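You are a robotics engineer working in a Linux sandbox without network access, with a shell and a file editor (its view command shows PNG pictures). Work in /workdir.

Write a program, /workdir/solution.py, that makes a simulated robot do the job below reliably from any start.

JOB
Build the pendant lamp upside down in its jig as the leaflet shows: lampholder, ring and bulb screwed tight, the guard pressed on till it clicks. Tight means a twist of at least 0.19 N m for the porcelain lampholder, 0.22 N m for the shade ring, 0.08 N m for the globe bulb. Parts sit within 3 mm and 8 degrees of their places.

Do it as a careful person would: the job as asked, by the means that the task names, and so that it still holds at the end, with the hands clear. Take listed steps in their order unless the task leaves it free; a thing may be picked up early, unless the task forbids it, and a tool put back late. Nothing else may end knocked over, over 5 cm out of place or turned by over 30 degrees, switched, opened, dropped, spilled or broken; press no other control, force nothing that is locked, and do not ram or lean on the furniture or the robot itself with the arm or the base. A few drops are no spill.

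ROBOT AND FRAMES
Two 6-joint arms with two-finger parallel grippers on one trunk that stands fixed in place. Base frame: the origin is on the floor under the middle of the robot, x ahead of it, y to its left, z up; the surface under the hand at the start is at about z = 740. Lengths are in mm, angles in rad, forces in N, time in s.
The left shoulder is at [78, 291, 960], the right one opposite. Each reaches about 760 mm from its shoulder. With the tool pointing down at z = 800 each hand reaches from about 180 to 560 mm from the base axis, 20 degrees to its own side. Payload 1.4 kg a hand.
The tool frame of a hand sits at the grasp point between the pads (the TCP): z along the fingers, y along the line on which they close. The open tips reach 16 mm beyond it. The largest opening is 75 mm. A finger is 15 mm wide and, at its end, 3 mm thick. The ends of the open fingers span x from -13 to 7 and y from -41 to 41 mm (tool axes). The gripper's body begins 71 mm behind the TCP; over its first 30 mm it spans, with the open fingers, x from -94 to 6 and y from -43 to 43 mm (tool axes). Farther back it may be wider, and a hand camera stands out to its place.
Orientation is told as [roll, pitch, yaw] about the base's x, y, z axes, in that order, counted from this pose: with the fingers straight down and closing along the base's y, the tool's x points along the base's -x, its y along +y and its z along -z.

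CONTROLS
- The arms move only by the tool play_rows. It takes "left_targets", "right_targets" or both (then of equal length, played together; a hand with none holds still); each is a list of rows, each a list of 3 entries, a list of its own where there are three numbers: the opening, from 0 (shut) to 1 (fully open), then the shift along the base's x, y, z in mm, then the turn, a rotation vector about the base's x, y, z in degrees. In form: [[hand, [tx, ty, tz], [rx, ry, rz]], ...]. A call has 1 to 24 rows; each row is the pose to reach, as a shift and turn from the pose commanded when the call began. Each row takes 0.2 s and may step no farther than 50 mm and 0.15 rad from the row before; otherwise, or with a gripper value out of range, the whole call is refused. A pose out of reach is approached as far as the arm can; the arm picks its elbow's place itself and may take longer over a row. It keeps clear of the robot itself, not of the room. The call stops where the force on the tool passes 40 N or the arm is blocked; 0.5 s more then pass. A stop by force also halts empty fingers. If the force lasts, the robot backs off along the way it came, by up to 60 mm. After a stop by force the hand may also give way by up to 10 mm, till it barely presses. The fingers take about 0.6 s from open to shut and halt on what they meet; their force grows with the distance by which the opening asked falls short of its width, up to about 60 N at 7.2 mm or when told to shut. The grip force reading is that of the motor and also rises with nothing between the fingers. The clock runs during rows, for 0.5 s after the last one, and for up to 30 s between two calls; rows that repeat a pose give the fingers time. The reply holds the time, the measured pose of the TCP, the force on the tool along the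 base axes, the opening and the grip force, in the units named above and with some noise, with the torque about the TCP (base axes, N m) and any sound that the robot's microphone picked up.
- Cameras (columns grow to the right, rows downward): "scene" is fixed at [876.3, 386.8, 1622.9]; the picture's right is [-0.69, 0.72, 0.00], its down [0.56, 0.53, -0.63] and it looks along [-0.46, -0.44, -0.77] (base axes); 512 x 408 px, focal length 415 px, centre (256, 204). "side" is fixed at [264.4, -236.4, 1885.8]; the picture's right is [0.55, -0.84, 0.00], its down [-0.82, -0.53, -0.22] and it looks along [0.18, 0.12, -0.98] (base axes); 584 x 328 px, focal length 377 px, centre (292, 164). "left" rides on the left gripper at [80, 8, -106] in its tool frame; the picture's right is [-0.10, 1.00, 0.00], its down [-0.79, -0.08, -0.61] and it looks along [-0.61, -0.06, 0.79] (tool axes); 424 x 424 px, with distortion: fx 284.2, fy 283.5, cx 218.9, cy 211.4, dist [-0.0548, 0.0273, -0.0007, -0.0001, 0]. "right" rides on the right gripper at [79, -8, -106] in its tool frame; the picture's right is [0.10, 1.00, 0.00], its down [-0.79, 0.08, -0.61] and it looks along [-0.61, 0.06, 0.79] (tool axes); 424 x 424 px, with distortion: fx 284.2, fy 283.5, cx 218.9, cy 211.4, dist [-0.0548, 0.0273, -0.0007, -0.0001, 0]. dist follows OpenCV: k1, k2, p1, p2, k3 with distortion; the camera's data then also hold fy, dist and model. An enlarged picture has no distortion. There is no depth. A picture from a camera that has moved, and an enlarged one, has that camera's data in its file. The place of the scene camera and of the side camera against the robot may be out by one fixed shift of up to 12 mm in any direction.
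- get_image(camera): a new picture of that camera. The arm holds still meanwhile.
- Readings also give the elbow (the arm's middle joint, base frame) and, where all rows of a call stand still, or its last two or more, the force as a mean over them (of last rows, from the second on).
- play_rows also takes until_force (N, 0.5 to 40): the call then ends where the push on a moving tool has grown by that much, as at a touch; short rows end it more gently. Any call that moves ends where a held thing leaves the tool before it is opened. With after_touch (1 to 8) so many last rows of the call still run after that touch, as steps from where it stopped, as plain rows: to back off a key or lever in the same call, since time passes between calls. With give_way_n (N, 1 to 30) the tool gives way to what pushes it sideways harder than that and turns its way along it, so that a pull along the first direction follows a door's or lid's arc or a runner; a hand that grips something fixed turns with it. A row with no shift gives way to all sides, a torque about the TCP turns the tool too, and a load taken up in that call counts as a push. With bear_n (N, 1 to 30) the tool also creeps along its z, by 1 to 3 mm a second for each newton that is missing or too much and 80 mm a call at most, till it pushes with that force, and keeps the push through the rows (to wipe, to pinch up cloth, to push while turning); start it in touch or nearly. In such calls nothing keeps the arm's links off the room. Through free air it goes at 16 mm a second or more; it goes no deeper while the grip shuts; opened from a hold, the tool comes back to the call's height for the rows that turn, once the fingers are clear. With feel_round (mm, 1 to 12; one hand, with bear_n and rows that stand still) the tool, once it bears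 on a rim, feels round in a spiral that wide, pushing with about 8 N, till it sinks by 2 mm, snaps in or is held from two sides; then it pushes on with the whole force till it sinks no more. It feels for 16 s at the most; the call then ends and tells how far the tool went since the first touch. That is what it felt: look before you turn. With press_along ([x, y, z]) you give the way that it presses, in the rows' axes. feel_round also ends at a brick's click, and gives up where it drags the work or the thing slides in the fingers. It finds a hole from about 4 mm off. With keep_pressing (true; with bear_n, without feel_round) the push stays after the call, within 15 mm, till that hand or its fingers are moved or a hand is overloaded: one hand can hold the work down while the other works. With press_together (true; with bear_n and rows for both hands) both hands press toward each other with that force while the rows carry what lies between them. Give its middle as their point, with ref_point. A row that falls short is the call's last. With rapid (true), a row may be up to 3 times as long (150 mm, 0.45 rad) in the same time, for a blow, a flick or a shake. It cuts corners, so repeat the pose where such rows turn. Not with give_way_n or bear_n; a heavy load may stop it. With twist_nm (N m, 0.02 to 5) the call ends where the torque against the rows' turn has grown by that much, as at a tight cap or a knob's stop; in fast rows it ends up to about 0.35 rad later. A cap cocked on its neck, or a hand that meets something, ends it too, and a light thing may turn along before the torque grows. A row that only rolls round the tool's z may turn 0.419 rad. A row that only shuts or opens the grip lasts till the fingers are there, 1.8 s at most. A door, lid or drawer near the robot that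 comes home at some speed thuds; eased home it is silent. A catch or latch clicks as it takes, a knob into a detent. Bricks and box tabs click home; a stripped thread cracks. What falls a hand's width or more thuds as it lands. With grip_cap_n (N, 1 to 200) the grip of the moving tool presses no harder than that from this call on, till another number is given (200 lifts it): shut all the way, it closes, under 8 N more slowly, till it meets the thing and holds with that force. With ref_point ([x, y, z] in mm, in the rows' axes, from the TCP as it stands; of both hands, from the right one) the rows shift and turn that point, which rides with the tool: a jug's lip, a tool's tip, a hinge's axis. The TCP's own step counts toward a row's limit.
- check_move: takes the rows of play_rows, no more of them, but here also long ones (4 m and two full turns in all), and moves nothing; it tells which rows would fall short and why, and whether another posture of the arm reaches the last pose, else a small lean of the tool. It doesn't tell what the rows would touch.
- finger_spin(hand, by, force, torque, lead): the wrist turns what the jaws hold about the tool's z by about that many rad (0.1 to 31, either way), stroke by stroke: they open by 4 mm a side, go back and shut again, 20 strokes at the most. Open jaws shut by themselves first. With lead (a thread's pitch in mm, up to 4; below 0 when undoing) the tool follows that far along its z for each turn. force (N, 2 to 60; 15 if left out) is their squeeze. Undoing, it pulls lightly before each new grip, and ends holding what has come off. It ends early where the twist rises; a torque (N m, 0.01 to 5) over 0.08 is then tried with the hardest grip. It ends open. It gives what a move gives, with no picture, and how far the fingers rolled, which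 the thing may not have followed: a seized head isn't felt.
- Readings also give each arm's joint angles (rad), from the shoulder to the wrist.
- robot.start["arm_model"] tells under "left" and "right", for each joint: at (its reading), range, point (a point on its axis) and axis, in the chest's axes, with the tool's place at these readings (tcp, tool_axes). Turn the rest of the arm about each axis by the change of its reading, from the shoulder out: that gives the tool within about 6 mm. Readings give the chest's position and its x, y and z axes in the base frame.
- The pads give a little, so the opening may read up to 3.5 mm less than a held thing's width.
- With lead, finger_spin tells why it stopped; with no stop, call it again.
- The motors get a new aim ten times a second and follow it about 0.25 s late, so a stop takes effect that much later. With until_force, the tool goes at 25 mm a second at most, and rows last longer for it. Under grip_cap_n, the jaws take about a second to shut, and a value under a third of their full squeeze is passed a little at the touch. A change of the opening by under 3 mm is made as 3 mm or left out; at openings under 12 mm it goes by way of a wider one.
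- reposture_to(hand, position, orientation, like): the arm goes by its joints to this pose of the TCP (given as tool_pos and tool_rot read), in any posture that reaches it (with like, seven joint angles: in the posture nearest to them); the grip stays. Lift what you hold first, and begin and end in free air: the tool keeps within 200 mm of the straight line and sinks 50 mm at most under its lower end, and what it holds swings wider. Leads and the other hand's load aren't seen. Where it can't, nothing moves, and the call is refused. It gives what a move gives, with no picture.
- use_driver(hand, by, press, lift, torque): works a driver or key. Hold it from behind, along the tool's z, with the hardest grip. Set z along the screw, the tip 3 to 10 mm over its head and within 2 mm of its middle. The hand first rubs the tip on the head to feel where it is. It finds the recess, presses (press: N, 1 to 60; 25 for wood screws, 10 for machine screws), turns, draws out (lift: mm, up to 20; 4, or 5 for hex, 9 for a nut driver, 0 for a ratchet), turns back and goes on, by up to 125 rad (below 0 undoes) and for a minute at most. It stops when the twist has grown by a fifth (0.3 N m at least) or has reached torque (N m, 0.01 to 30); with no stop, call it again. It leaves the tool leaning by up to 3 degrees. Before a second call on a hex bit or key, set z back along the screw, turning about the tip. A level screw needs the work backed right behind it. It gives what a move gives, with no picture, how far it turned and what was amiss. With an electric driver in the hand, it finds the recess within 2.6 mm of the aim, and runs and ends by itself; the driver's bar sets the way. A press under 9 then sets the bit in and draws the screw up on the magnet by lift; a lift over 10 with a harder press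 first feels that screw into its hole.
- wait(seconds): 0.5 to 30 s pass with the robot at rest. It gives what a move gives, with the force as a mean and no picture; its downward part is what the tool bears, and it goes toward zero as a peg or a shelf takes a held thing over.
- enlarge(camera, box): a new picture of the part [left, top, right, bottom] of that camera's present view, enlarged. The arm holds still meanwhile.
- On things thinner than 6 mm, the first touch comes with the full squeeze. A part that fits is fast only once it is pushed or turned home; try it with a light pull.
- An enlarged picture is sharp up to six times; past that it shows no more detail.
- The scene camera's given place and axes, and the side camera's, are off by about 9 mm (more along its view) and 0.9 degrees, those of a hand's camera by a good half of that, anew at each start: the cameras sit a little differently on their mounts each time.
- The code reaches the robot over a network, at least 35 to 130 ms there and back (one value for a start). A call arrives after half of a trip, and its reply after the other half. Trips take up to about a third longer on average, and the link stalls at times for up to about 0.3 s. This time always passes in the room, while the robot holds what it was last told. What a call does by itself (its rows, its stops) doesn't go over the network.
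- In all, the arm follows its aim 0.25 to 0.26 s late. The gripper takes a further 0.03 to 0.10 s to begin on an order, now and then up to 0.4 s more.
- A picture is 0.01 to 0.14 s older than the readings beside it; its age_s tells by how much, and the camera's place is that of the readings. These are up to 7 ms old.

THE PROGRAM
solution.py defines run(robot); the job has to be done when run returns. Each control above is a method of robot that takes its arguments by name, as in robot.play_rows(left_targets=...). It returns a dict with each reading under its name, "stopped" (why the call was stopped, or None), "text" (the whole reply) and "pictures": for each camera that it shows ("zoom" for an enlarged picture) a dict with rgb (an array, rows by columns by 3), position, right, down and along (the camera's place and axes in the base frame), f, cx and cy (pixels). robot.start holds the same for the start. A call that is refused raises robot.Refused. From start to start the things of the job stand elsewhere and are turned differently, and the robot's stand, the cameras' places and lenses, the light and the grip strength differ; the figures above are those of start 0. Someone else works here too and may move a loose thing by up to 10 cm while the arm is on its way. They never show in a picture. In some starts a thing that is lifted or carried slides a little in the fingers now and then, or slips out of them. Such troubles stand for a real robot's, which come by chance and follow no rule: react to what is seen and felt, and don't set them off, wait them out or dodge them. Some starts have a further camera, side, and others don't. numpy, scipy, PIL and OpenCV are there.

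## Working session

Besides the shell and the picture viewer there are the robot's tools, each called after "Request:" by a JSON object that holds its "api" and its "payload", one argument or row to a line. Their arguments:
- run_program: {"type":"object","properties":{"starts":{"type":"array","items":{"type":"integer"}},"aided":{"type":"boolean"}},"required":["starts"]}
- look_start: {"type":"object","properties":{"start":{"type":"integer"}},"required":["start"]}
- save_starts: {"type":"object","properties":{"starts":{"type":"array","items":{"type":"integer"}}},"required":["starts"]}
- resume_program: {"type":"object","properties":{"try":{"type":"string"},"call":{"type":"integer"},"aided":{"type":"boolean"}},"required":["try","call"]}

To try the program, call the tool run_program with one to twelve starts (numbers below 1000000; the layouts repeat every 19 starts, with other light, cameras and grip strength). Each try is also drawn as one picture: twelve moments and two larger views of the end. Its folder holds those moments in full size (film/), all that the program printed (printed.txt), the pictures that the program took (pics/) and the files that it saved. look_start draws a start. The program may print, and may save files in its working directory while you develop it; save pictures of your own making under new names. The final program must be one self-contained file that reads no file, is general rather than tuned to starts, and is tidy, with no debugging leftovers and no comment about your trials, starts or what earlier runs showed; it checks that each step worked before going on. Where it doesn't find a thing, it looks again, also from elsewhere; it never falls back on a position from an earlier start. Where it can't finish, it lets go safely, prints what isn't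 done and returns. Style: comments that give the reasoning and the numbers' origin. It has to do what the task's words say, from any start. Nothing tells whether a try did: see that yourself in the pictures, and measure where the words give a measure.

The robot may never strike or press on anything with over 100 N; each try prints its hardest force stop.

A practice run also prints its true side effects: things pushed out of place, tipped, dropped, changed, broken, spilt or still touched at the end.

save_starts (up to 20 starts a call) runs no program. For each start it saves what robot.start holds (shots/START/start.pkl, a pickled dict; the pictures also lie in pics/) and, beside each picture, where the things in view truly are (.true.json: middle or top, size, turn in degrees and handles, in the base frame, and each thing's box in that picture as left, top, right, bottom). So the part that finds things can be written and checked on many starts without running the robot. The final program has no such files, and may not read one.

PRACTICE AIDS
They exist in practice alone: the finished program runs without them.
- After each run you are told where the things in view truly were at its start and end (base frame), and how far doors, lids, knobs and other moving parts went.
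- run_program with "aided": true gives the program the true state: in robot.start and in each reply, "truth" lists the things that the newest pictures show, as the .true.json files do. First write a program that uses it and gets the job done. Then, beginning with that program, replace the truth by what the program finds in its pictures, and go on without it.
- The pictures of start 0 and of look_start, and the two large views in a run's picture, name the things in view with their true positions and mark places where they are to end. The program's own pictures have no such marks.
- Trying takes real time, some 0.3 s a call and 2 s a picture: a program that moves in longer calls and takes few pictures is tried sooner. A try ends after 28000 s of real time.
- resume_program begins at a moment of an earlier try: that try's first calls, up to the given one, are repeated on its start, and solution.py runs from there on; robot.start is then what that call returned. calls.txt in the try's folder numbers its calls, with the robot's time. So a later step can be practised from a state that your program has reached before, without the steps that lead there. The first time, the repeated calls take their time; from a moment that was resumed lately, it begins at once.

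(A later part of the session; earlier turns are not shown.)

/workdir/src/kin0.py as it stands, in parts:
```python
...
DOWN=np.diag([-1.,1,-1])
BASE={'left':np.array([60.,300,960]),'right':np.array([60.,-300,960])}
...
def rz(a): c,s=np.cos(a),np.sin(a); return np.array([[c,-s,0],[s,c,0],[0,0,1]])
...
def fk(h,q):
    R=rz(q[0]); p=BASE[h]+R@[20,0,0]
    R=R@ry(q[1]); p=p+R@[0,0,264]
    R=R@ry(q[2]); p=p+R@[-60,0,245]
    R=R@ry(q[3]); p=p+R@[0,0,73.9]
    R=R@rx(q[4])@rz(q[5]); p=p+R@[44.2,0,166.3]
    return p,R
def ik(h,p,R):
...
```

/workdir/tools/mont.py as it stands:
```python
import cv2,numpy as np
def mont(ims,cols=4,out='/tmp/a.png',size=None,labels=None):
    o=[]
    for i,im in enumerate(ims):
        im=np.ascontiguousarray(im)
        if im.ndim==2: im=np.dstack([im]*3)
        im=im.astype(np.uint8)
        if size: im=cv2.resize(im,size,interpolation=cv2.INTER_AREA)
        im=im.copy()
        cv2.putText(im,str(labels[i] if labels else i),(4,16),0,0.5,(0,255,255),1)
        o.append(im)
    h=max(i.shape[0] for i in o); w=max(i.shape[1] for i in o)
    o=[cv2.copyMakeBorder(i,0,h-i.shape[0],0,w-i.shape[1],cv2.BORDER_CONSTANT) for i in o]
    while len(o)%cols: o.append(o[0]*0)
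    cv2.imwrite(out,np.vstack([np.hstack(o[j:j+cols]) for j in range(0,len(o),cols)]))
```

View /tmp/a.png

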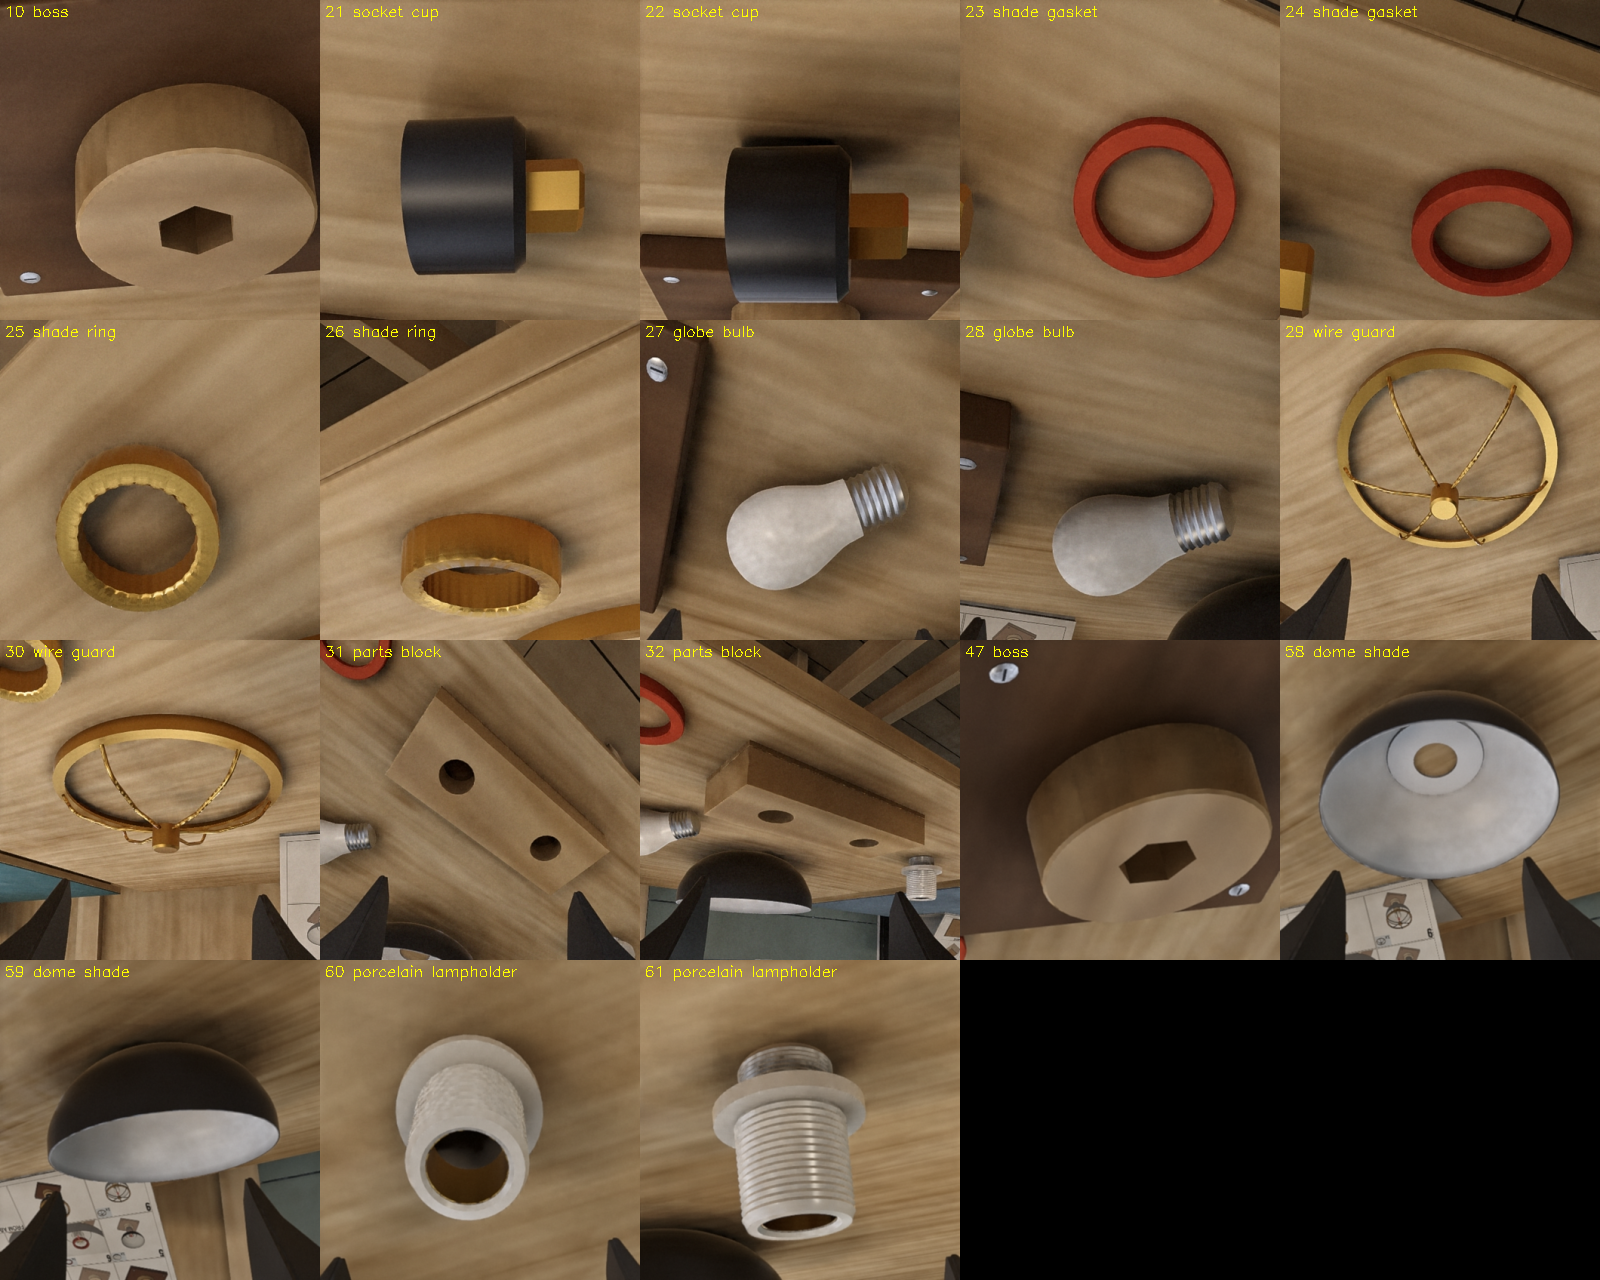

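View /tmp/b.png

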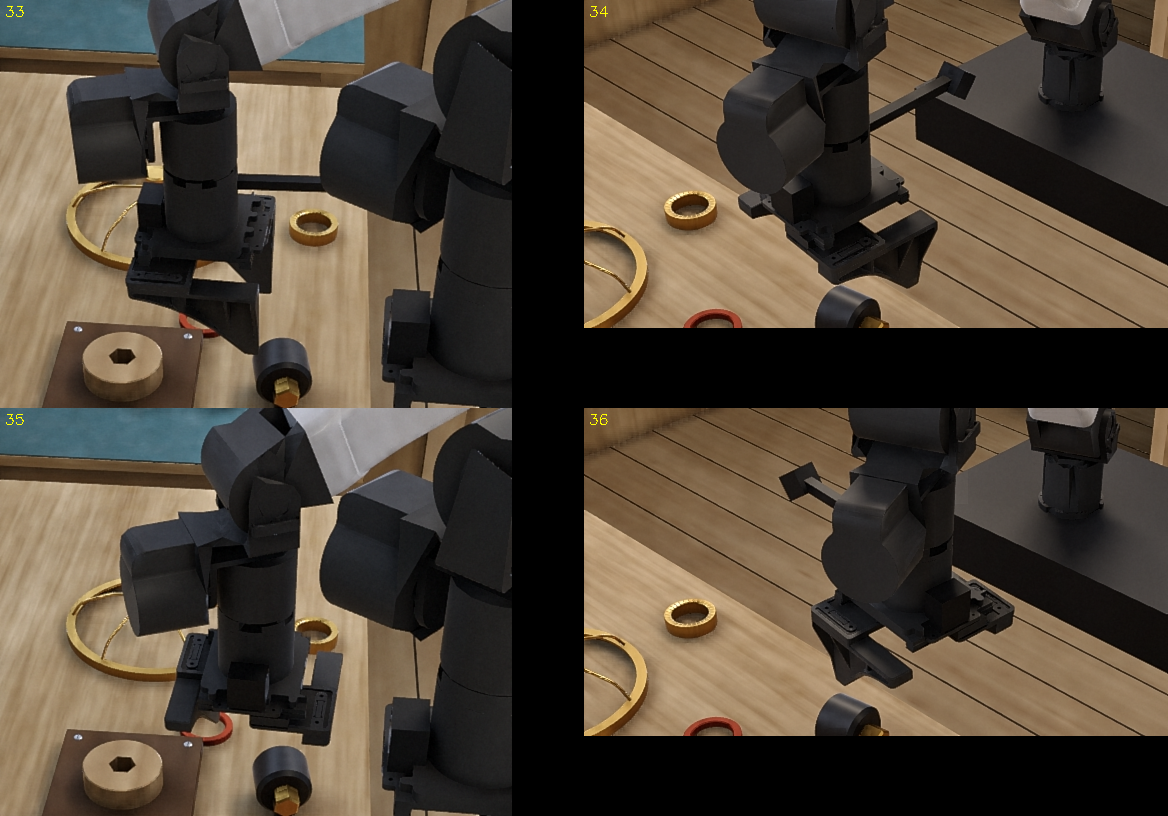

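```bash
cd /workdir; cat > /tmp/an5.py <<'EOF'
exec(open('src/kin0.py').read())
import sys
def screws(p):
    R=np.c_[p['right'],p['down'],p['along']]
    im=p['rgb'].astype(np.float32)
    d=R@np.array([(212-p['cx'])/p['f'],(212-p['cy'])/p['f'],1]); dist=(755-p['position'][2])/d[2]
    rp=3.5*p['f']/dist
    g=cv2.GaussianBlur(im,(0,0),0.7)
    k=cv2.getStructuringElement(cv2.MORPH_ELLIPSE,(int(rp*4)|1,)*2)
    B=g[...,2]; bg=cv2.morphologyEx(B,cv2.MORPH_OPEN,k)
    m=((B>bg*1.8+8)).astype(np.uint8)
    m=cv2.morphologyEx(m,cv2.MORPH_CLOSE,np.ones((3,3)))
    cs,_=cv2.findContours(m,cv2.RETR_EXTERNAL,cv2.CHAIN_APPROX_NONE)
    o=[]
    for c in cs:
        A=cv2.contourArea(cv2.convexHull(c))
        if 0.3<A/(3.14*rp*rp)<3:
            M=cv2.moments(cv2.convexHull(c)); x,y=M['m10']/M['m00'],M['m01']/M['m00']
            r=rp*1.9
            if min(x,y)<r or max(x,y)>423-r: continue
            a=np.linspace(0,6.28,16); ring=g[(y+r*np.sin(a)).astype(int),(x+r*np.cos(a)).astype(int)]
            if ((ring[:,0]>ring[:,1]*1.22)&(ring[:,1]<85)).mean()>0.8:
                mk=np.zeros(B.shape,np.uint8); cv2.fillConvexPoly(mk,cv2.convexHull(c),1)
                core=cv2.erode(mk,np.ones((3,3))); out=cv2.dilate(mk,np.ones((5,5)))
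                b0=np.median(ring[:,2]); hi=np.median(B[core>0]) if core.any() else B[int(y),int(x)]
                w=np.maximum(np.clip((B-b0)/(hi-b0)*1.5-0.25,0,1)*out,core); yy,xx=np.mgrid[:424,:424]
                o.append([(w*xx).sum()/w.sum(),(w*yy).sum()/w.sum()])
    return np.array(o).reshape(-1,2)
L=pickle.load(open('runs/005_start3/log.pkl','rb'))
S=pickle.load(open('shots/3/start.pkl','rb'))
mount={}
for h in BASE:
    p0=S['pictures'][h]; P0=np.array(S[h+'_tool_pos']); R0=Rot.from_euler('xyz',S[h+'_tool_rot']).as_matrix()@DOWN
    mount[h]=(R0.T@(p0['position']-P0),R0.T@np.c_[p0['right'],p0['down'],p0['along']])
def getq(p):
    h=p['cam']; Rc=Rot.from_matrix(np.c_[p['right'],p['down'],p['along']]@mount[h][1].T).as_matrix()
    return ik(h,p['position']-Rc@mount[h][0],Rc)
def cam(x,h,q):
    y=x[6:18] if h=='right' else x[18:30]
    P,R=fk(h,q+np.radians(y[:6]))
    return P+R@(mount[h][0]+y[9:12]),R@mount[h][1]@Rot.from_rotvec(y[6:9],degrees=True).as_matrix()
SG=np.array([[-1,-1,0],[1,-1,0],[1,1,0],[-1,1,0]])
if __name__=='__main__':
  for half in (0,0.5):
    rec=[]
    for i,(st,p) in enumerate(L):
        if p['tag'] not in('cal','full'): continue
        sc=screws(p); R=np.c_[p['right'],p['down'],p['along']]
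        if len(sc)==0: continue
        u=(sc+half-[p['cx'],p['cy']])/p['f']; d=np.c_[u,np.ones(len(u))]@R.T
        X=p['position']+d*((755-p['position'][2])/d[:,2:3])
        dist=np.linalg.norm(X[None]-(SG*[55,65,0]+[560,-270,755])[:,None],axis=2); k=np.where(dist.min(1)<55)[0]
        rec.append((p['cam'],getq(p),k,u[dist.argmin(1)[k]],i))
    def res(x):
        M=SG*[x[4],x[5],0]@rz(np.radians(x[3])).T+x[:3]; o=[]
        for h,q,k,u,i in rec:
            P,R=cam(x,h,q); c=(M[k]-P)@R; o.append(((c[:,:2]/c[:,2:]-u)*c[:,2:]).ravel())
        return np.r_[np.concatenate(o)/0.2,(x-x0)/np.r_[30,30,3,10,2,2,[.5,.5,.7,2,2,3,1,1,1,4,4,6]*2]]
    x0=np.r_[560,-270,755,0,55,65,np.zeros(24)]
    f=least_squares(res,x0,loss='soft_l1',f_scale=2); x=f.x
    print('half',half,'rms mm',f.fun[:-30].std()*.2,[len(r[2]) for r in rec]); print(x[:6],x[6:18],x[18:],sep='\n')
    print('sd',np.sqrt(np.diag(np.linalg.inv(f.jac.T@f.jac))))
  j=0
  for r in rec[:15]:
      n=2*len(r[2]); print(r[4],r[1],f.fun[j:j+n]*.2); j+=n
  pickle.dump(x,open('/tmp/cal3.pkl','wb'))
EOF
python3 /tmp/an5.py
```

```text
half 0 rms mm 3.135931426263219 [4, 4, 2, 4, 4, 2, 4, 2, 0, 3, 4, 3, 4, 3, 3, 4, 0, 3, 2, 1, 1, 2, 2, 2, 2, 0, 1, 2, 4]
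[ 548.35 -286.38  761.71    0.23   31.22   36.04]
[ -1.27   1.29  -2.75   4.57   1.97   4.3   -0.63  -2.68  -2.85 -38.64  13.9  141.94]
[ -1.2   -0.11  -0.33   1.13   0.22   0.45  -1.12  -0.58  -0.44 -62.94  -0.23 207.77]
sd [1.07 1.71 1.44 0.27 0.63 0.73 0.2  0.22 0.21 0.29 0.05 1.91 0.22 1.18 1.5  1.49 2.88 3.29 0.14 0.18 0.15 0.17 0.07 1.01 0.18 0.6  0.76 1.69 1.23 5.21]
half 0.5 rms mm 3.1482886482717936 [4, 4, 2, 4, 4, 2, 4, 2, 0, 2, 4, 3, 4, 3, 3, 4, 0, 3, 2, 1, 1, 2, 2, 2, 2, 0, 1, 2, 4]
[ 550.5  -284.29  760.35    0.47   30.68   35.36]
[ -1.02   1.19  -2.54   4.12   1.95   4.23  -0.59  -2.7   -2.82 -39.5   13.64 146.29]
[ -0.98   0.02  -0.33   1.06   0.21   0.43  -1.16  -0.62  -0.47 -64.02  -0.29 212.01]
sd [1.3  1.74 1.48 0.29 0.63 0.74 0.21 0.24 0.23 0.33 0.05 1.9  0.25 1.17 1.5  1.55 2.84 3.43 0.15 0.19 0.16 0.17 0.07 1.01 0.19 0.61 0.77 1.7  1.22 5.26]
0 [ 0.15  0.87  0.68  1.45  0.06 -1.32] [ 6.5   0.22  5.81 -0.06  5.8  -1.6   6.32  0.17]
1 [ 0.19  0.35  1.65  0.79  0.1  -1.15] [-0.17 -1.27 -1.25 -1.63 -0.98 -0.62  0.05  1.62]
2 [-0.14  0.19  1.86  0.65 -0.31 -0.89] [-0.24  0.02 -0.17 -0.32]
3 [ 0.36  0.87  0.8   1.4   0.37 -0.66] [-0.06  1.61  0.16  1.84 -1.18  1.29 -0.75  2.21]
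4 [ 0.22  0.53  1.41  0.91  0.19 -0.59] [-1.1  -2.66 -2.26  0.07 -0.53  3.4   2.43  2.63]
5 [-0.21  0.41  1.69  0.65 -0.44 -0.34] [ 2.23  8.7   2.85 -1.67]
6 [ 0.41  0.48  1.48  0.93  0.46 -0.2 ] [-0.09 13.14  2.89 -2.36  0.19 -2.44 -0.63 -1.94]
7 [ 0.02  0.2   2.01  0.36 -0.03  0.12] [ 0.28  6.68  1.92 -2.91]
8 [ 0.02  0.2   2.01  0.36 -0.03  0.12] []
15 [-0.07  0.13  1.94  0.55 -0.15  0.34] [10.72  5.24 -2.5  -1.12]
16 [-0.16  0.46  1.48  0.9  -0.27  0.53] [ 8.73  2.17 -1.78 -0.09  0.2   0.39 -2.26 -1.79]
17 [-0.21  0.37  1.78  0.6  -0.32  0.92] [ 1.48 -0.07 -3.37  3.45  1.41 -2.07]
18 [-0.25  0.71  1.    1.33 -0.36  1.03] [ 1.84 -1.93 -0.03 -1.76 -0.45  2.22  1.12  2.94]
19 [0.05 0.19 1.97 0.49 0.06 1.12] [-7.42  0.92 -2.27  2.29  0.48 -0.35]
20 [0.3  0.56 1.33 1.05 0.41 1.16] [-2.96 -2.36 -0.18 -0.22 -0.14 -0.36]
```

```bash
cd /workdir; cat > /tmp/v.py <<'EOF'
import sys; sys.path.insert(0,'tools'); from mont import mont
__name__='x'; exec(open('/tmp/an5.py').read())
ims=[];lab=[]
for i,(st,p) in enumerate(L):
    if p['tag'] in ('cal','full') and i%2==0 or i in (11,13,14):
        im=p['rgb'][...,::-1].copy()
        for s in screws(p): cv2.circle(im,(int(s[0]),int(s[1])),12,(0,255,0),1)
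        ims.append(im); lab.append(i)
mont(ims,6,size=(260,260),labels=lab)
EOF
python3 /tmp/v.py
```

```text
(no output)
```

View /tmp/a.png

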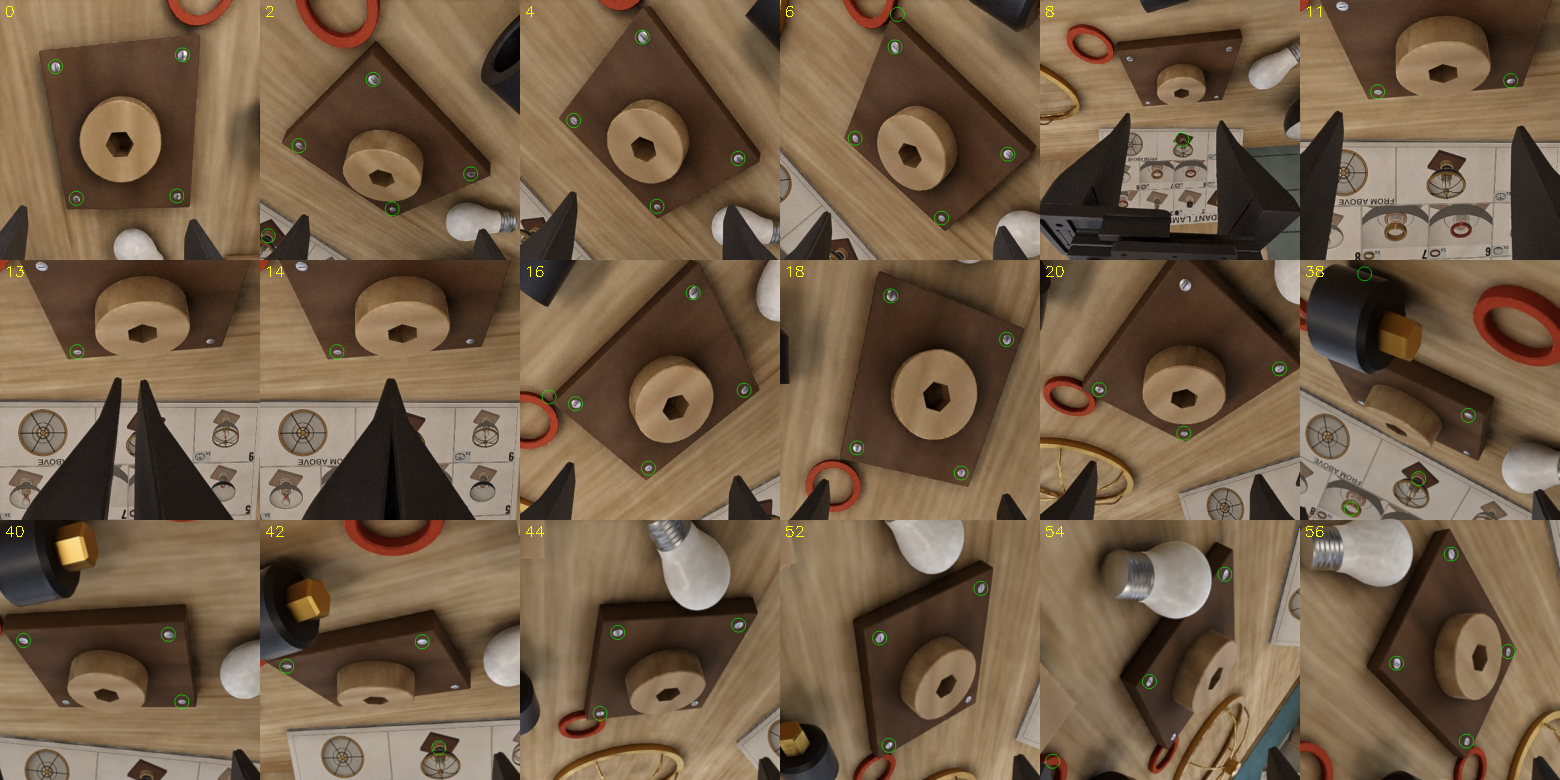

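```bash
cd /workdir
cat > src/10_geometry.py <<'EOF'

# ---------------------------------------------------------------------------
# Frames and the arm's kinematics
# ---------------------------------------------------------------------------

TABLE = 740.0                      # height of the table top, from the task sheet
UP = np.array([0.0, 0.0, 1.0])
DOWN = np.diag([-1.0, 1.0, -1.0])  # the tool's axes when its orientation reads zero


def rot_x(a):
    c, s = np.cos(a), np.sin(a)
    return np.array([[1, 0, 0], [0, c, -s], [0, s, c]])


def rot_y(a):
    c, s = np.cos(a), np.sin(a)
    return np.array([[c, 0, s], [0, 1, 0], [-s, 0, c]])


def rot_z(a):
    c, s = np.cos(a), np.sin(a)
    return np.array([[c, -s, 0], [s, c, 0], [0, 0, 1]])


def rot_of(vector):
    return cv2.Rodrigues(np.asarray(vector, float))[0]


def vector_of(rot):
    return Rotation.from_matrix(rot).as_rotvec()


def unit(v):
    return v / (norm(v, axis=-1, keepdims=True) + 1e-12)


def swing(a, b):
    """The smallest rotation that takes direction a to direction b."""
    axis = np.cross(a, b)
    return rot_of(unit(axis) * np.arctan2(norm(axis), np.dot(a, b)))


def angle_between(a, b):
    """In degrees."""
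    return np.degrees(np.arctan2(norm(np.cross(a, b)), np.dot(a, b)))


class Pose:
    """A frame: its origin p and its axes R (as columns) in the frame above."""

    def __init__(self, p=(0, 0, 0), R=np.eye(3)):
        self.p, self.R = np.array(p, float), np.array(R, float)

    def __mul__(self, other):
        return Pose(self.p + self.R @ other.p, self.R @ other.R)

    def inv(self):
        return Pose(-self.R.T @ self.p, self.R.T)

    def out(self, points):
        return np.asarray(points, float) @ self.R.T + self.p

    def into(self, points):
        return (np.asarray(points, float) - self.p) @ self.R

    def shifted(self, by):
        return Pose(self.p + by, self.R)

    def turned(self, rot, about):
        return Pose(about + rot @ (self.p - about), rot @ self.R)

    def toward(self, other, part):
        turn = rot_of(vector_of(other.R @ self.R.T) * part)
        return Pose(self.p + (other.p - self.p) * part, turn @ self.R)

    @property
    def axis(self):
        return self.R[:, 2]


# Link lengths, read off robot.start["arm_model"]; both arms are alike. The TCP lies
# 44 mm beside the last joint's axis, on the camera's side.
SHOULDER, UPPER_ARM, WRIST = 20.0, 264.0, 73.9
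FOREARM = np.array([-60.0, 0.0, 245.0])
HAND = np.array([44.2, 0.0, 166.3])
# The joints' ranges. The elbow is kept 12 degrees short of straight, where a
# millimetre of reach would take a wide swing of the joints.
LOW = np.array([-2.58, -1.535, 0.45, -1.535, -1.535, -2.059])
HIGH = np.array([2.58, 2.059, 3.0, 1.535, 1.535, 2.059])


def links(base, q):
    """The frames of the elbow, the wrist and the tool at joint angles q."""
    R = rot_z(q[0])
    p = base + R[:, 0] * SHOULDER
    R = R @ rot_y(q[1])
    elbow = Pose(p + R[:, 2] * UPPER_ARM, R @ rot_y(q[2]))
    wrist = Pose(elbow.out(FOREARM), elbow.R @ rot_y(q[3]))
    R = wrist.R @ rot_x(q[4]) @ rot_z(q[5])
    return elbow, wrist, Pose(wrist.p + wrist.axis * WRIST + R @ HAND, R)


def joints(base, tool):
    """The joint angles (elbow up) for a tool pose, or None if the arm is too short."""
    w = tool.p - tool.R @ HAND - base
    pan = np.arctan2(w[1], w[0])
    m = rot_z(-pan) @ tool.R
    pitch = np.arctan2(m[0, 2], m[2, 2]) % (2 * np.pi)
    r = np.hypot(w[0], w[1]) - SHOULDER - WRIST * np.sin(pitch)
    z = w[2] - WRIST * np.cos(pitch)
    fore = norm(FOREARM)
    c = (r * r + z * z - UPPER_ARM ** 2 - fore ** 2) / (2 * UPPER_ARM * fore)
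    if abs(c) > 1:
        return None
    bend = np.arccos(c)
    lift = np.arctan2(r, z) - np.arctan2(fore * np.sin(bend), UPPER_ARM + fore * c)
    elbow = bend + np.arctan2(-FOREARM[0], FOREARM[2])
    return np.array([pan, lift, elbow, pitch - lift - elbow,
                     np.arcsin(np.clip(-m[1, 2], -1, 1)), np.arctan2(m[1, 0], m[1, 1])])


# ---------------------------------------------------------------------------
# Solids: each gives its distance from points, and the edges that an eye would see
# ---------------------------------------------------------------------------

def polygon_edges(corners, step=3.0):
    """Points along a closed polygon, and the direction of the edge at each."""
    corners = np.asarray(corners, float)
    points, along = [], []
    for a, b in zip(corners, np.roll(corners, -1, 0)):
        n = max(2, int(norm(b - a) / step))
        points.append(a + np.outer((np.arange(n) + 0.5) / n, b - a))
        along.append(np.tile(unit(b - a), (n, 1)))
    return np.vstack(points), np.vstack(along)


def circle(radius, z, n, start=0.0):
    a = start + np.arange(n) * 2 * np.pi / n
    return np.c_[radius * np.cos(a), radius * np.sin(a), np.full(n, float(z))]


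class Turned:
    """A solid of revolution about z.

    The profile runs anticlockwise through (radius, height) corners. A corner with a
    third entry is a crease that shows in pictures even where it is no silhouette.
    """
    CELL, PAD = 0.5, 40.0

    def __init__(self, profile):
        self.corners = np.array([c[:2] for c in profile], float)
        self.crease = np.array([len(c) > 2 for c in profile])
        self.radius, self.height = self.corners.max(0)
        size = ((np.array([self.height + 2 * self.PAD, self.radius + self.PAD])) / self.CELL).astype(int)
        inside = np.zeros(size, np.uint8)
        cv2.fillPoly(inside, [np.round((self.corners + [0, self.PAD]) / self.CELL * 16).astype(np.int32)], 1, shift=4)
        depth = ndimage.distance_transform_edt(inside) - 1
        self.grid = self.CELL * np.where(inside, -depth, ndimage.distance_transform_edt(1 - inside))

    def distance(self, points):
        cell = np.stack([points[..., 2] + self.PAD, np.hypot(points[..., 0], points[..., 1])], -1) / self.CELL
        near = np.clip(cell, 0, np.array(self.grid.shape) - 1)
        i = np.round(near).astype(int)
        return np.hypot(self.grid[i[..., 0], i[..., 1]], norm(cell - near, axis=-1) * self.CELL) * np.where(
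            self.grid[i[..., 0], i[..., 1]] < 0, -1, 1)

    def edges(self, eye):
        a, step = self.corners, np.roll(self.corners, -1, 0) - self.corners
        normal = unit(np.c_[step[:, 1], -step[:, 0]])
        reach, bearing = np.hypot(eye[0], eye[1]), np.arctan2(eye[1], eye[0])
        # A face is turned to the eye where slope * cos(angle - bearing) + rest > 0.
        slope = normal[:, 0] * reach
        rest = normal[:, 1] * (eye[2] - a[:, 1]) - normal[:, 0] * a[:, 0]
        ring = circle(1.0, 0, 120, bearing)
        facing = slope[:, None] * np.cos(np.arange(120) * np.pi / 60) + rest[:, None] > 0
        before = np.roll(facing, 1, 0)
        convex = (np.roll(normal, 1, 0) * step).sum(1) < 0
        shows = ((facing != before) & convex[:, None]) | (facing & before & self.crease[:, None])
        i, j = np.nonzero(shows & (a[:, :1] > 1))
        points, along = [ring[j] * a[i, :1] + UP * a[i, 1:]], [np.cross(UP, ring[j])]
        for k in np.nonzero((np.abs(rest) < np.abs(slope)) & (normal[:, 0] > 0))[0]:
            n = int(norm(step[k]) / 1.5) + 1
            rz = a[k] + np.outer((np.arange(n) + 0.5) / n, step[k])
            for side in (-1, 1):
                out = rot_z(bearing + side * np.arccos(-rest[k] / slope[k]))[:, 0]
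                points.append(out * rz[:, :1] + UP * rz[:, 1:])
                along.append(np.tile(unit(out * step[k, 0] + UP * step[k, 1]), (n, 1)))
        return np.vstack(points), np.vstack(along)


class Box:
    """A box that stands on z = 0, about the z axis."""

    def __init__(self, length, width, height):
        self.half = np.array([length, width, height]) / 2
        self.radius, self.height = np.hypot(length, width) / 2, height

    def distance(self, points):
        d = np.abs(points - UP * self.half[2]) - self.half
        return norm(np.maximum(d, 0), axis=-1) + np.minimum(d.max(-1), 0)

    def edges(self, eye):
        foot = np.array([[-1, -1, 0], [1, -1, 0], [1, 1, 0], [-1, 1, 0]]) * self.half
        low, high = polygon_edges(foot), polygon_edges(foot + UP * self.height)
        return np.vstack([low[0], high[0]]), np.vstack([low[1], high[1]])


class Group:
    """Several solids as one, with marks on them (outlines of holes and screw heads)."""

    def __init__(self, solids, marks=()):
        self.solids, self.marks = solids, [polygon_edges(m, 1.5) for m in marks]
        self.radius, self.height = max(s.radius for s in solids), max(s.height for s in solids)

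    def distance(self, points):
        return np.min([s.distance(points) for s in self.solids], 0)

    def edges(self, eye):
        found = [s.edges(eye) for s in self.solids] + self.marks
        return np.vstack([f[0] for f in found]), np.vstack([f[1] for f in found])
EOF
cat > src/30_vision.py <<'EOF'

# ---------------------------------------------------------------------------
# Pictures: fitting a solid's outline to the edges in them
# ---------------------------------------------------------------------------

class View:
    """An enlarged (so undistorted) picture, with the camera's pose and a mask of what
    the robot's own fingers leave free."""

    def __init__(self, picture, camera):
        self.rgb = picture["rgb"].astype(np.float32)
        self.f = picture["f"]
        self.centre = np.array([picture["cx"], picture["cy"]]) - 0.5
        self.camera = camera
        self.free = np.zeros(self.rgb.shape[:2], np.uint8)
        self.free[3:-3, 3:-3] = 1
        # Colour steps count more than steps in brightness, which shadows make too.
        mix = np.array([[0.33, 0.33, 0.33], [1.2, -1.2, 0], [0, 1.2, -1.2]], np.float32)
        smooth = cv2.GaussianBlur(self.rgb, (0, 0), 0.9) @ mix.T
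        level = cv2.GaussianBlur(smooth[..., 0], (0, 0), 8)[..., None] + 25
        self.slope_u = cv2.Sobel(smooth, cv2.CV_32F, 1, 0) / (8 * level)
        self.slope_v = cv2.Sobel(smooth, cv2.CV_32F, 0, 1) / (8 * level)

    def project(self, points):
        c = self.camera.into(points)
        return c[..., :2] / np.maximum(c[..., 2:], 1.0) * self.f + self.centre

    def scale_at(self, point):
        """Pixels per millimetre at a point."""
        return self.f / max(self.camera.into(point)[2], 1.0)

    def hide(self, points):
        """Mask the convex hull of points."""
        hull = cv2.convexHull(np.clip(self.project(points), -4000, 4000).astype(np.int32))
        cv2.fillConvexPoly(self.free, hull, 0)

    def is_free(self, uv):
        return sample(self.free, uv, cv2.INTER_NEAREST) > 0

    def edge_strength(self, uv, normal):
        """How sharply the colour steps along the normals, less its step across them."""
        du, dv = sample(self.slope_u, uv), sample(self.slope_v, uv)
        nu, nv = normal[..., :1], normal[..., 1:]
        return np.maximum(norm(du * nu + dv * nv, axis=-1) - norm(du * nv - dv * nu, axis=-1), 0)


def sample(image, uv, mode=cv2.INTER_LINEAR):
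    """The image's values at the pixels uv; zero outside it."""
    grid = np.asarray(uv, np.float32).reshape(len(uv), -1, 2)
    values = cv2.remap(image, grid[..., 0], grid[..., 1], mode)
    return values.reshape(np.shape(uv)[:-1] + image.shape[2:])


def outline(view, solid, pose, others=()):
    """The solid's edge points that the view can show, about one in every four pixels,
    with their normals in the picture. others are (solid, pose) pairs that may hide it."""
    points, along = solid.edges(pose.into(view.camera.p))
    points, along = pose.out(points), along @ pose.R.T
    uv = view.project(points)
    keep = np.unique(np.floor(uv / 4) @ [1, 4096], return_index=True)[1]
    points, along = points[keep], along[keep]
    steps = np.r_[1.5:30:1.5, 30:200:2.5]
    rays = points[:, None] + unit(view.camera.p - points)[:, None] * steps[:, None]
    seen = solid.distance(pose.into(rays)).min(1) > -0.3
    for other, place in others:
        seen &= other.distance(place.into(rays)).min(1) > 0.7
    plane = np.cross(along, points - view.camera.p) @ view.camera.R
    return points[seen], unit(plane[seen, :2])


# A colour step of 1.5 % of the brightness per pixel is about what wood grain and noise
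# reach; a part's edge is several times stronger.
EDGE = 0.015


def best_shift(view, points, normals, within):
    """The shift (mm, across the view) that lays the outline on the most edges."""
    scale = view.scale_at(points.mean(0))
    reach = int(within * scale / 2) + 1
    bins = np.round(np.arctan2(normals[:, 1], normals[:, 0]) / np.pi * 8).astype(int) % 8
    uv = np.round(view.project(points) / 2).astype(int)
    size = np.array(view.free.shape[::-1]) // 2
    usable = np.all((uv > -reach) & (uv < size + reach), 1)
    votes = np.zeros((2 * reach + 1, 2 * reach + 1), np.float32)
    for b in set(bins):
        nu, nv = np.cos(b * np.pi / 8), np.sin(b * np.pi / 8)
        step = norm(view.slope_u * nu + view.slope_v * nv, axis=-1) - norm(view.slope_u * nv - view.slope_v * nu, axis=-1)
        step = cv2.dilate(np.maximum(step, 0).astype(np.float32), np.ones((3, 3)))
        merit = np.where(view.free, step ** 2 / (step ** 2 + (1.5 * EDGE) ** 2), 0.2)[::2, ::2]
        merit = np.pad(cv2.GaussianBlur(merit, (0, 0), 0.7), 2 * reach, constant_values=0.2)
        for u, v in uv[usable & (bins == b)] + reach:
            votes += merit[v:v + 2 * reach + 1, u:u + 2 * reach + 1]
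    v, u = np.unravel_index(votes.argmax(), votes.shape)
    return view.camera.R[:, :2] @ (np.array([u, v]) - reach) * 2 / scale


def match_edges(view, points, normals, spread):
    """For each outline point, the offset (pixels) of the likeliest edge along its
    normal, and that edge's strength (zero where the point is masked or finds none)."""
    reach = int(2.5 * spread) + 2
    offsets = np.arange(-reach, reach + 0.1, 0.5)
    uv = view.project(points)[:, None] + normals[:, None] * offsets[:, None]
    side = np.c_[-normals[:, 1], normals[:, 0]][:, None]
    strength = np.mean([view.edge_strength(uv + k * side, normals[:, None]) for k in (-1.5, 0, 1.5)], 0)
    strength = ndimage.gaussian_filter1d(strength, 1.0, axis=1)
    left, mid, right = strength[:, :-2], strength[:, 1:-1], strength[:, 2:]
    peak = (mid >= left) & (mid > right) & view.is_free(uv)[:, 1:-1]
    merit = peak * mid / (mid + 3 * EDGE) * np.exp(-0.5 * (offsets[1:-1] / spread) ** 2)
    pick = np.arange(len(points)), merit.argmax(1)
    fraction = (left[pick] - right[pick]) / np.minimum(left[pick] - 2 * mid[pick] + right[pick], -1e-9) / 2
    return offsets[1:-1][pick[1]] + 0.5 * np.clip(fraction, -1, 1), mid[pick] * peak[pick]


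Fit = namedtuple("Fit", "pose support count covariance")


def fit_pose(views, solid, pose, slack, search=0.0, others=()):
    """Move a solid from a guessed pose till its outline lies on the pictures' edges.

    slack: how far the guess may be off, as shifts along (mm) and turns about (degrees)
    the frame's x, y and z. search: first look for the outline within so many mm.
    The support of the result is the share of its outline that lies on an edge.
    """
    slack = np.array(slack, float) * [1, 1, 1, RAD, RAD, RAD] + 1e-6
    middle = UP * solid.height / 2
    if search:
        points, normals = outline(views[0], solid, pose, others)
        if len(points) >= 10:
            shift = best_shift(views[0], points, normals, search)
            # Slide along the line of sight to where the guess allows the solid best.
            ray = unit(pose.out(middle) + shift - views[0].camera.p)
            shift -= ray * np.sum(ray * shift / slack[:3] ** 2) / np.sum(ray ** 2 / slack[:3] ** 2)
            pose = pose.shifted(shift)
    moved = np.zeros(6)
    for spread in (6, 5, 4, 3, 2.5, 2, 1.5, 1.5):
        normal_matrix, pull = np.diag(1 / slack ** 2), -moved / slack ** 2
        pivot, hits, count = pose.out(middle), 0, 0
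        for view in views:
            points, normals = outline(view, solid, pose, others)
            free = view.is_free(view.project(points)) if len(points) else []
            points, normals = points[free], normals[free]
            if len(points) < 10:
                continue
            offset, strength = match_edges(view, points, normals, spread)
            c = view.camera.into(points)
            push = view.f / c[:, 2:] * np.c_[normals, -(normals * c[:, :2]).sum(1) / c[:, 2]] @ view.camera.R.T
            jacobian = np.c_[push, np.cross(points - pivot, push)]
            weight = strength ** 2 / (strength ** 2 + EDGE ** 2) / (1 + (2 * offset / spread) ** 2)
            normal_matrix += jacobian.T @ (jacobian * weight[:, None])
            pull += jacobian.T @ (weight * offset)
            hits += np.sum((strength > EDGE) & (np.abs(offset) < 1.5))
            count += len(points)
        step = np.linalg.solve(normal_matrix, pull)
        moved += step
        pose = pose.turned(rot_of(step[3:]), pivot).shifted(step[:3])
    return Fit(pose, hits / max(count, 1), count, np.linalg.inv(normal_matrix))
EOF
cat > src/00_head.py <<'EOF'
"""Build the pendant lamp upside down in its jig."""
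from collections import namedtuple
from itertools import product

import cv2
import numpy as np
from numpy.linalg import norm
from scipy import ndimage
from scipy.optimize import least_squares
from scipy.spatial.transform import Rotation

RAD = np.pi / 180
EOF
cat > tools/dev.py <<'EOF'
import sys,pickle,time,glob
sys.path.insert(0,'/workdir/tools')
from mont import mont
for _f in sorted(glob.glob('/workdir/src/[0-8]*.py')): exec(compile(open(_f).read(),_f,'exec'))
np.set_printoptions(precision=2,suppress=True,linewidth=200)
def draw(view,solid,pose,others=(),im=None,col=(0,255,0),z=1):
    if im is None:
        im=np.clip(view.rgb[...,::-1]*1.25,0,255).astype(np.uint8).copy()
        im[view.free==0]=im[view.free==0]*0.7+np.array([60,0,0])
        im=cv2.resize(im,None,fx=z,fy=z,interpolation=cv2.INTER_CUBIC)
    if solid is None: return im
    P,N=outline(view,solid,pose,others)
    for u in (view.project(P)+0.5)*z-0.5:
        x,y=int(round(u[0])),int(round(u[1]))
        if 0<=x<im.shape[1] and 0<=y<im.shape[0]: im[y:y+2-(z==1),x:x+2-(z==1)]=col
    return im
EOF
cat > /tmp/g1.py <<'EOF'
exec(open('/workdir/tools/dev.py').read())
L=pickle.load(open('runs/005_start3/log.pkl','rb'))
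def rview(p): return View(p,Pose(p['position'],Rotation.from_matrix(np.c_[p['right'],p['down'],p['along']]).as_matrix()))
def jig(g):
    l,w,h,rb,hb,hx,sx,sy,sr=g
    return Group([Box(l,w,h),Turned([(0,h),(rb,h,1),(rb,hb,1),(0,hb)])],[circle(hx,hb,6,HEXA)]+[circle(sr,h+0.5,12)+[a*sx,b*sy,0] for a in(-1,1) for b in(-1,1)])
HEXA=0
g=[130,150,15,35,40,12,55,65,4]
if __name__=='__main__':
    J=jig(g); ims=[]
    for i in (0,4,16,18,40,56):
        v=rview(L[i][1]); t=time.time()
        f=fit_pose([v],J,Pose([560,-270,740]),[20,20,20,3,3,5],40)
        f=fit_pose([v],J,f.pose,[20,20,20,3,3,5])
        print(i,f.pose.p,vector_of(f.pose.R)/RAD,f.support,f.count,time.time()-t)
        ims.append(draw(v,J,f.pose))
    mont(ims,3)
EOF
python3 /tmp/g1.py
```

```text
0 [ 564.78 -258.24  769.73] [ 3.67 -2.39  5.21] 0.8800959232613909 417 0.2946360111236572
4 [ 559.34 -254.69  766.15] [ 2.45 -3.02  5.47] 0.9 440 0.25454211235046387
16 [ 561.86 -268.57  771.17] [-0.9  -2.64  4.36] 0.49107142857142855 448 0.2720930576324463
18 [ 570.28 -274.27  760.21] [-3.16 -4.14  3.95] 0.39814814814814814 432 0.25711584091186523
40 [ 540.25 -280.81  773.32] [-4.35 -1.01  2.29] 0.627906976744186 430 0.239119291305542
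56 [ 552.83 -259.87  781.87] [-3.58 -1.55  3.26] 0.7017167381974249 466 0.2523486614227295
```

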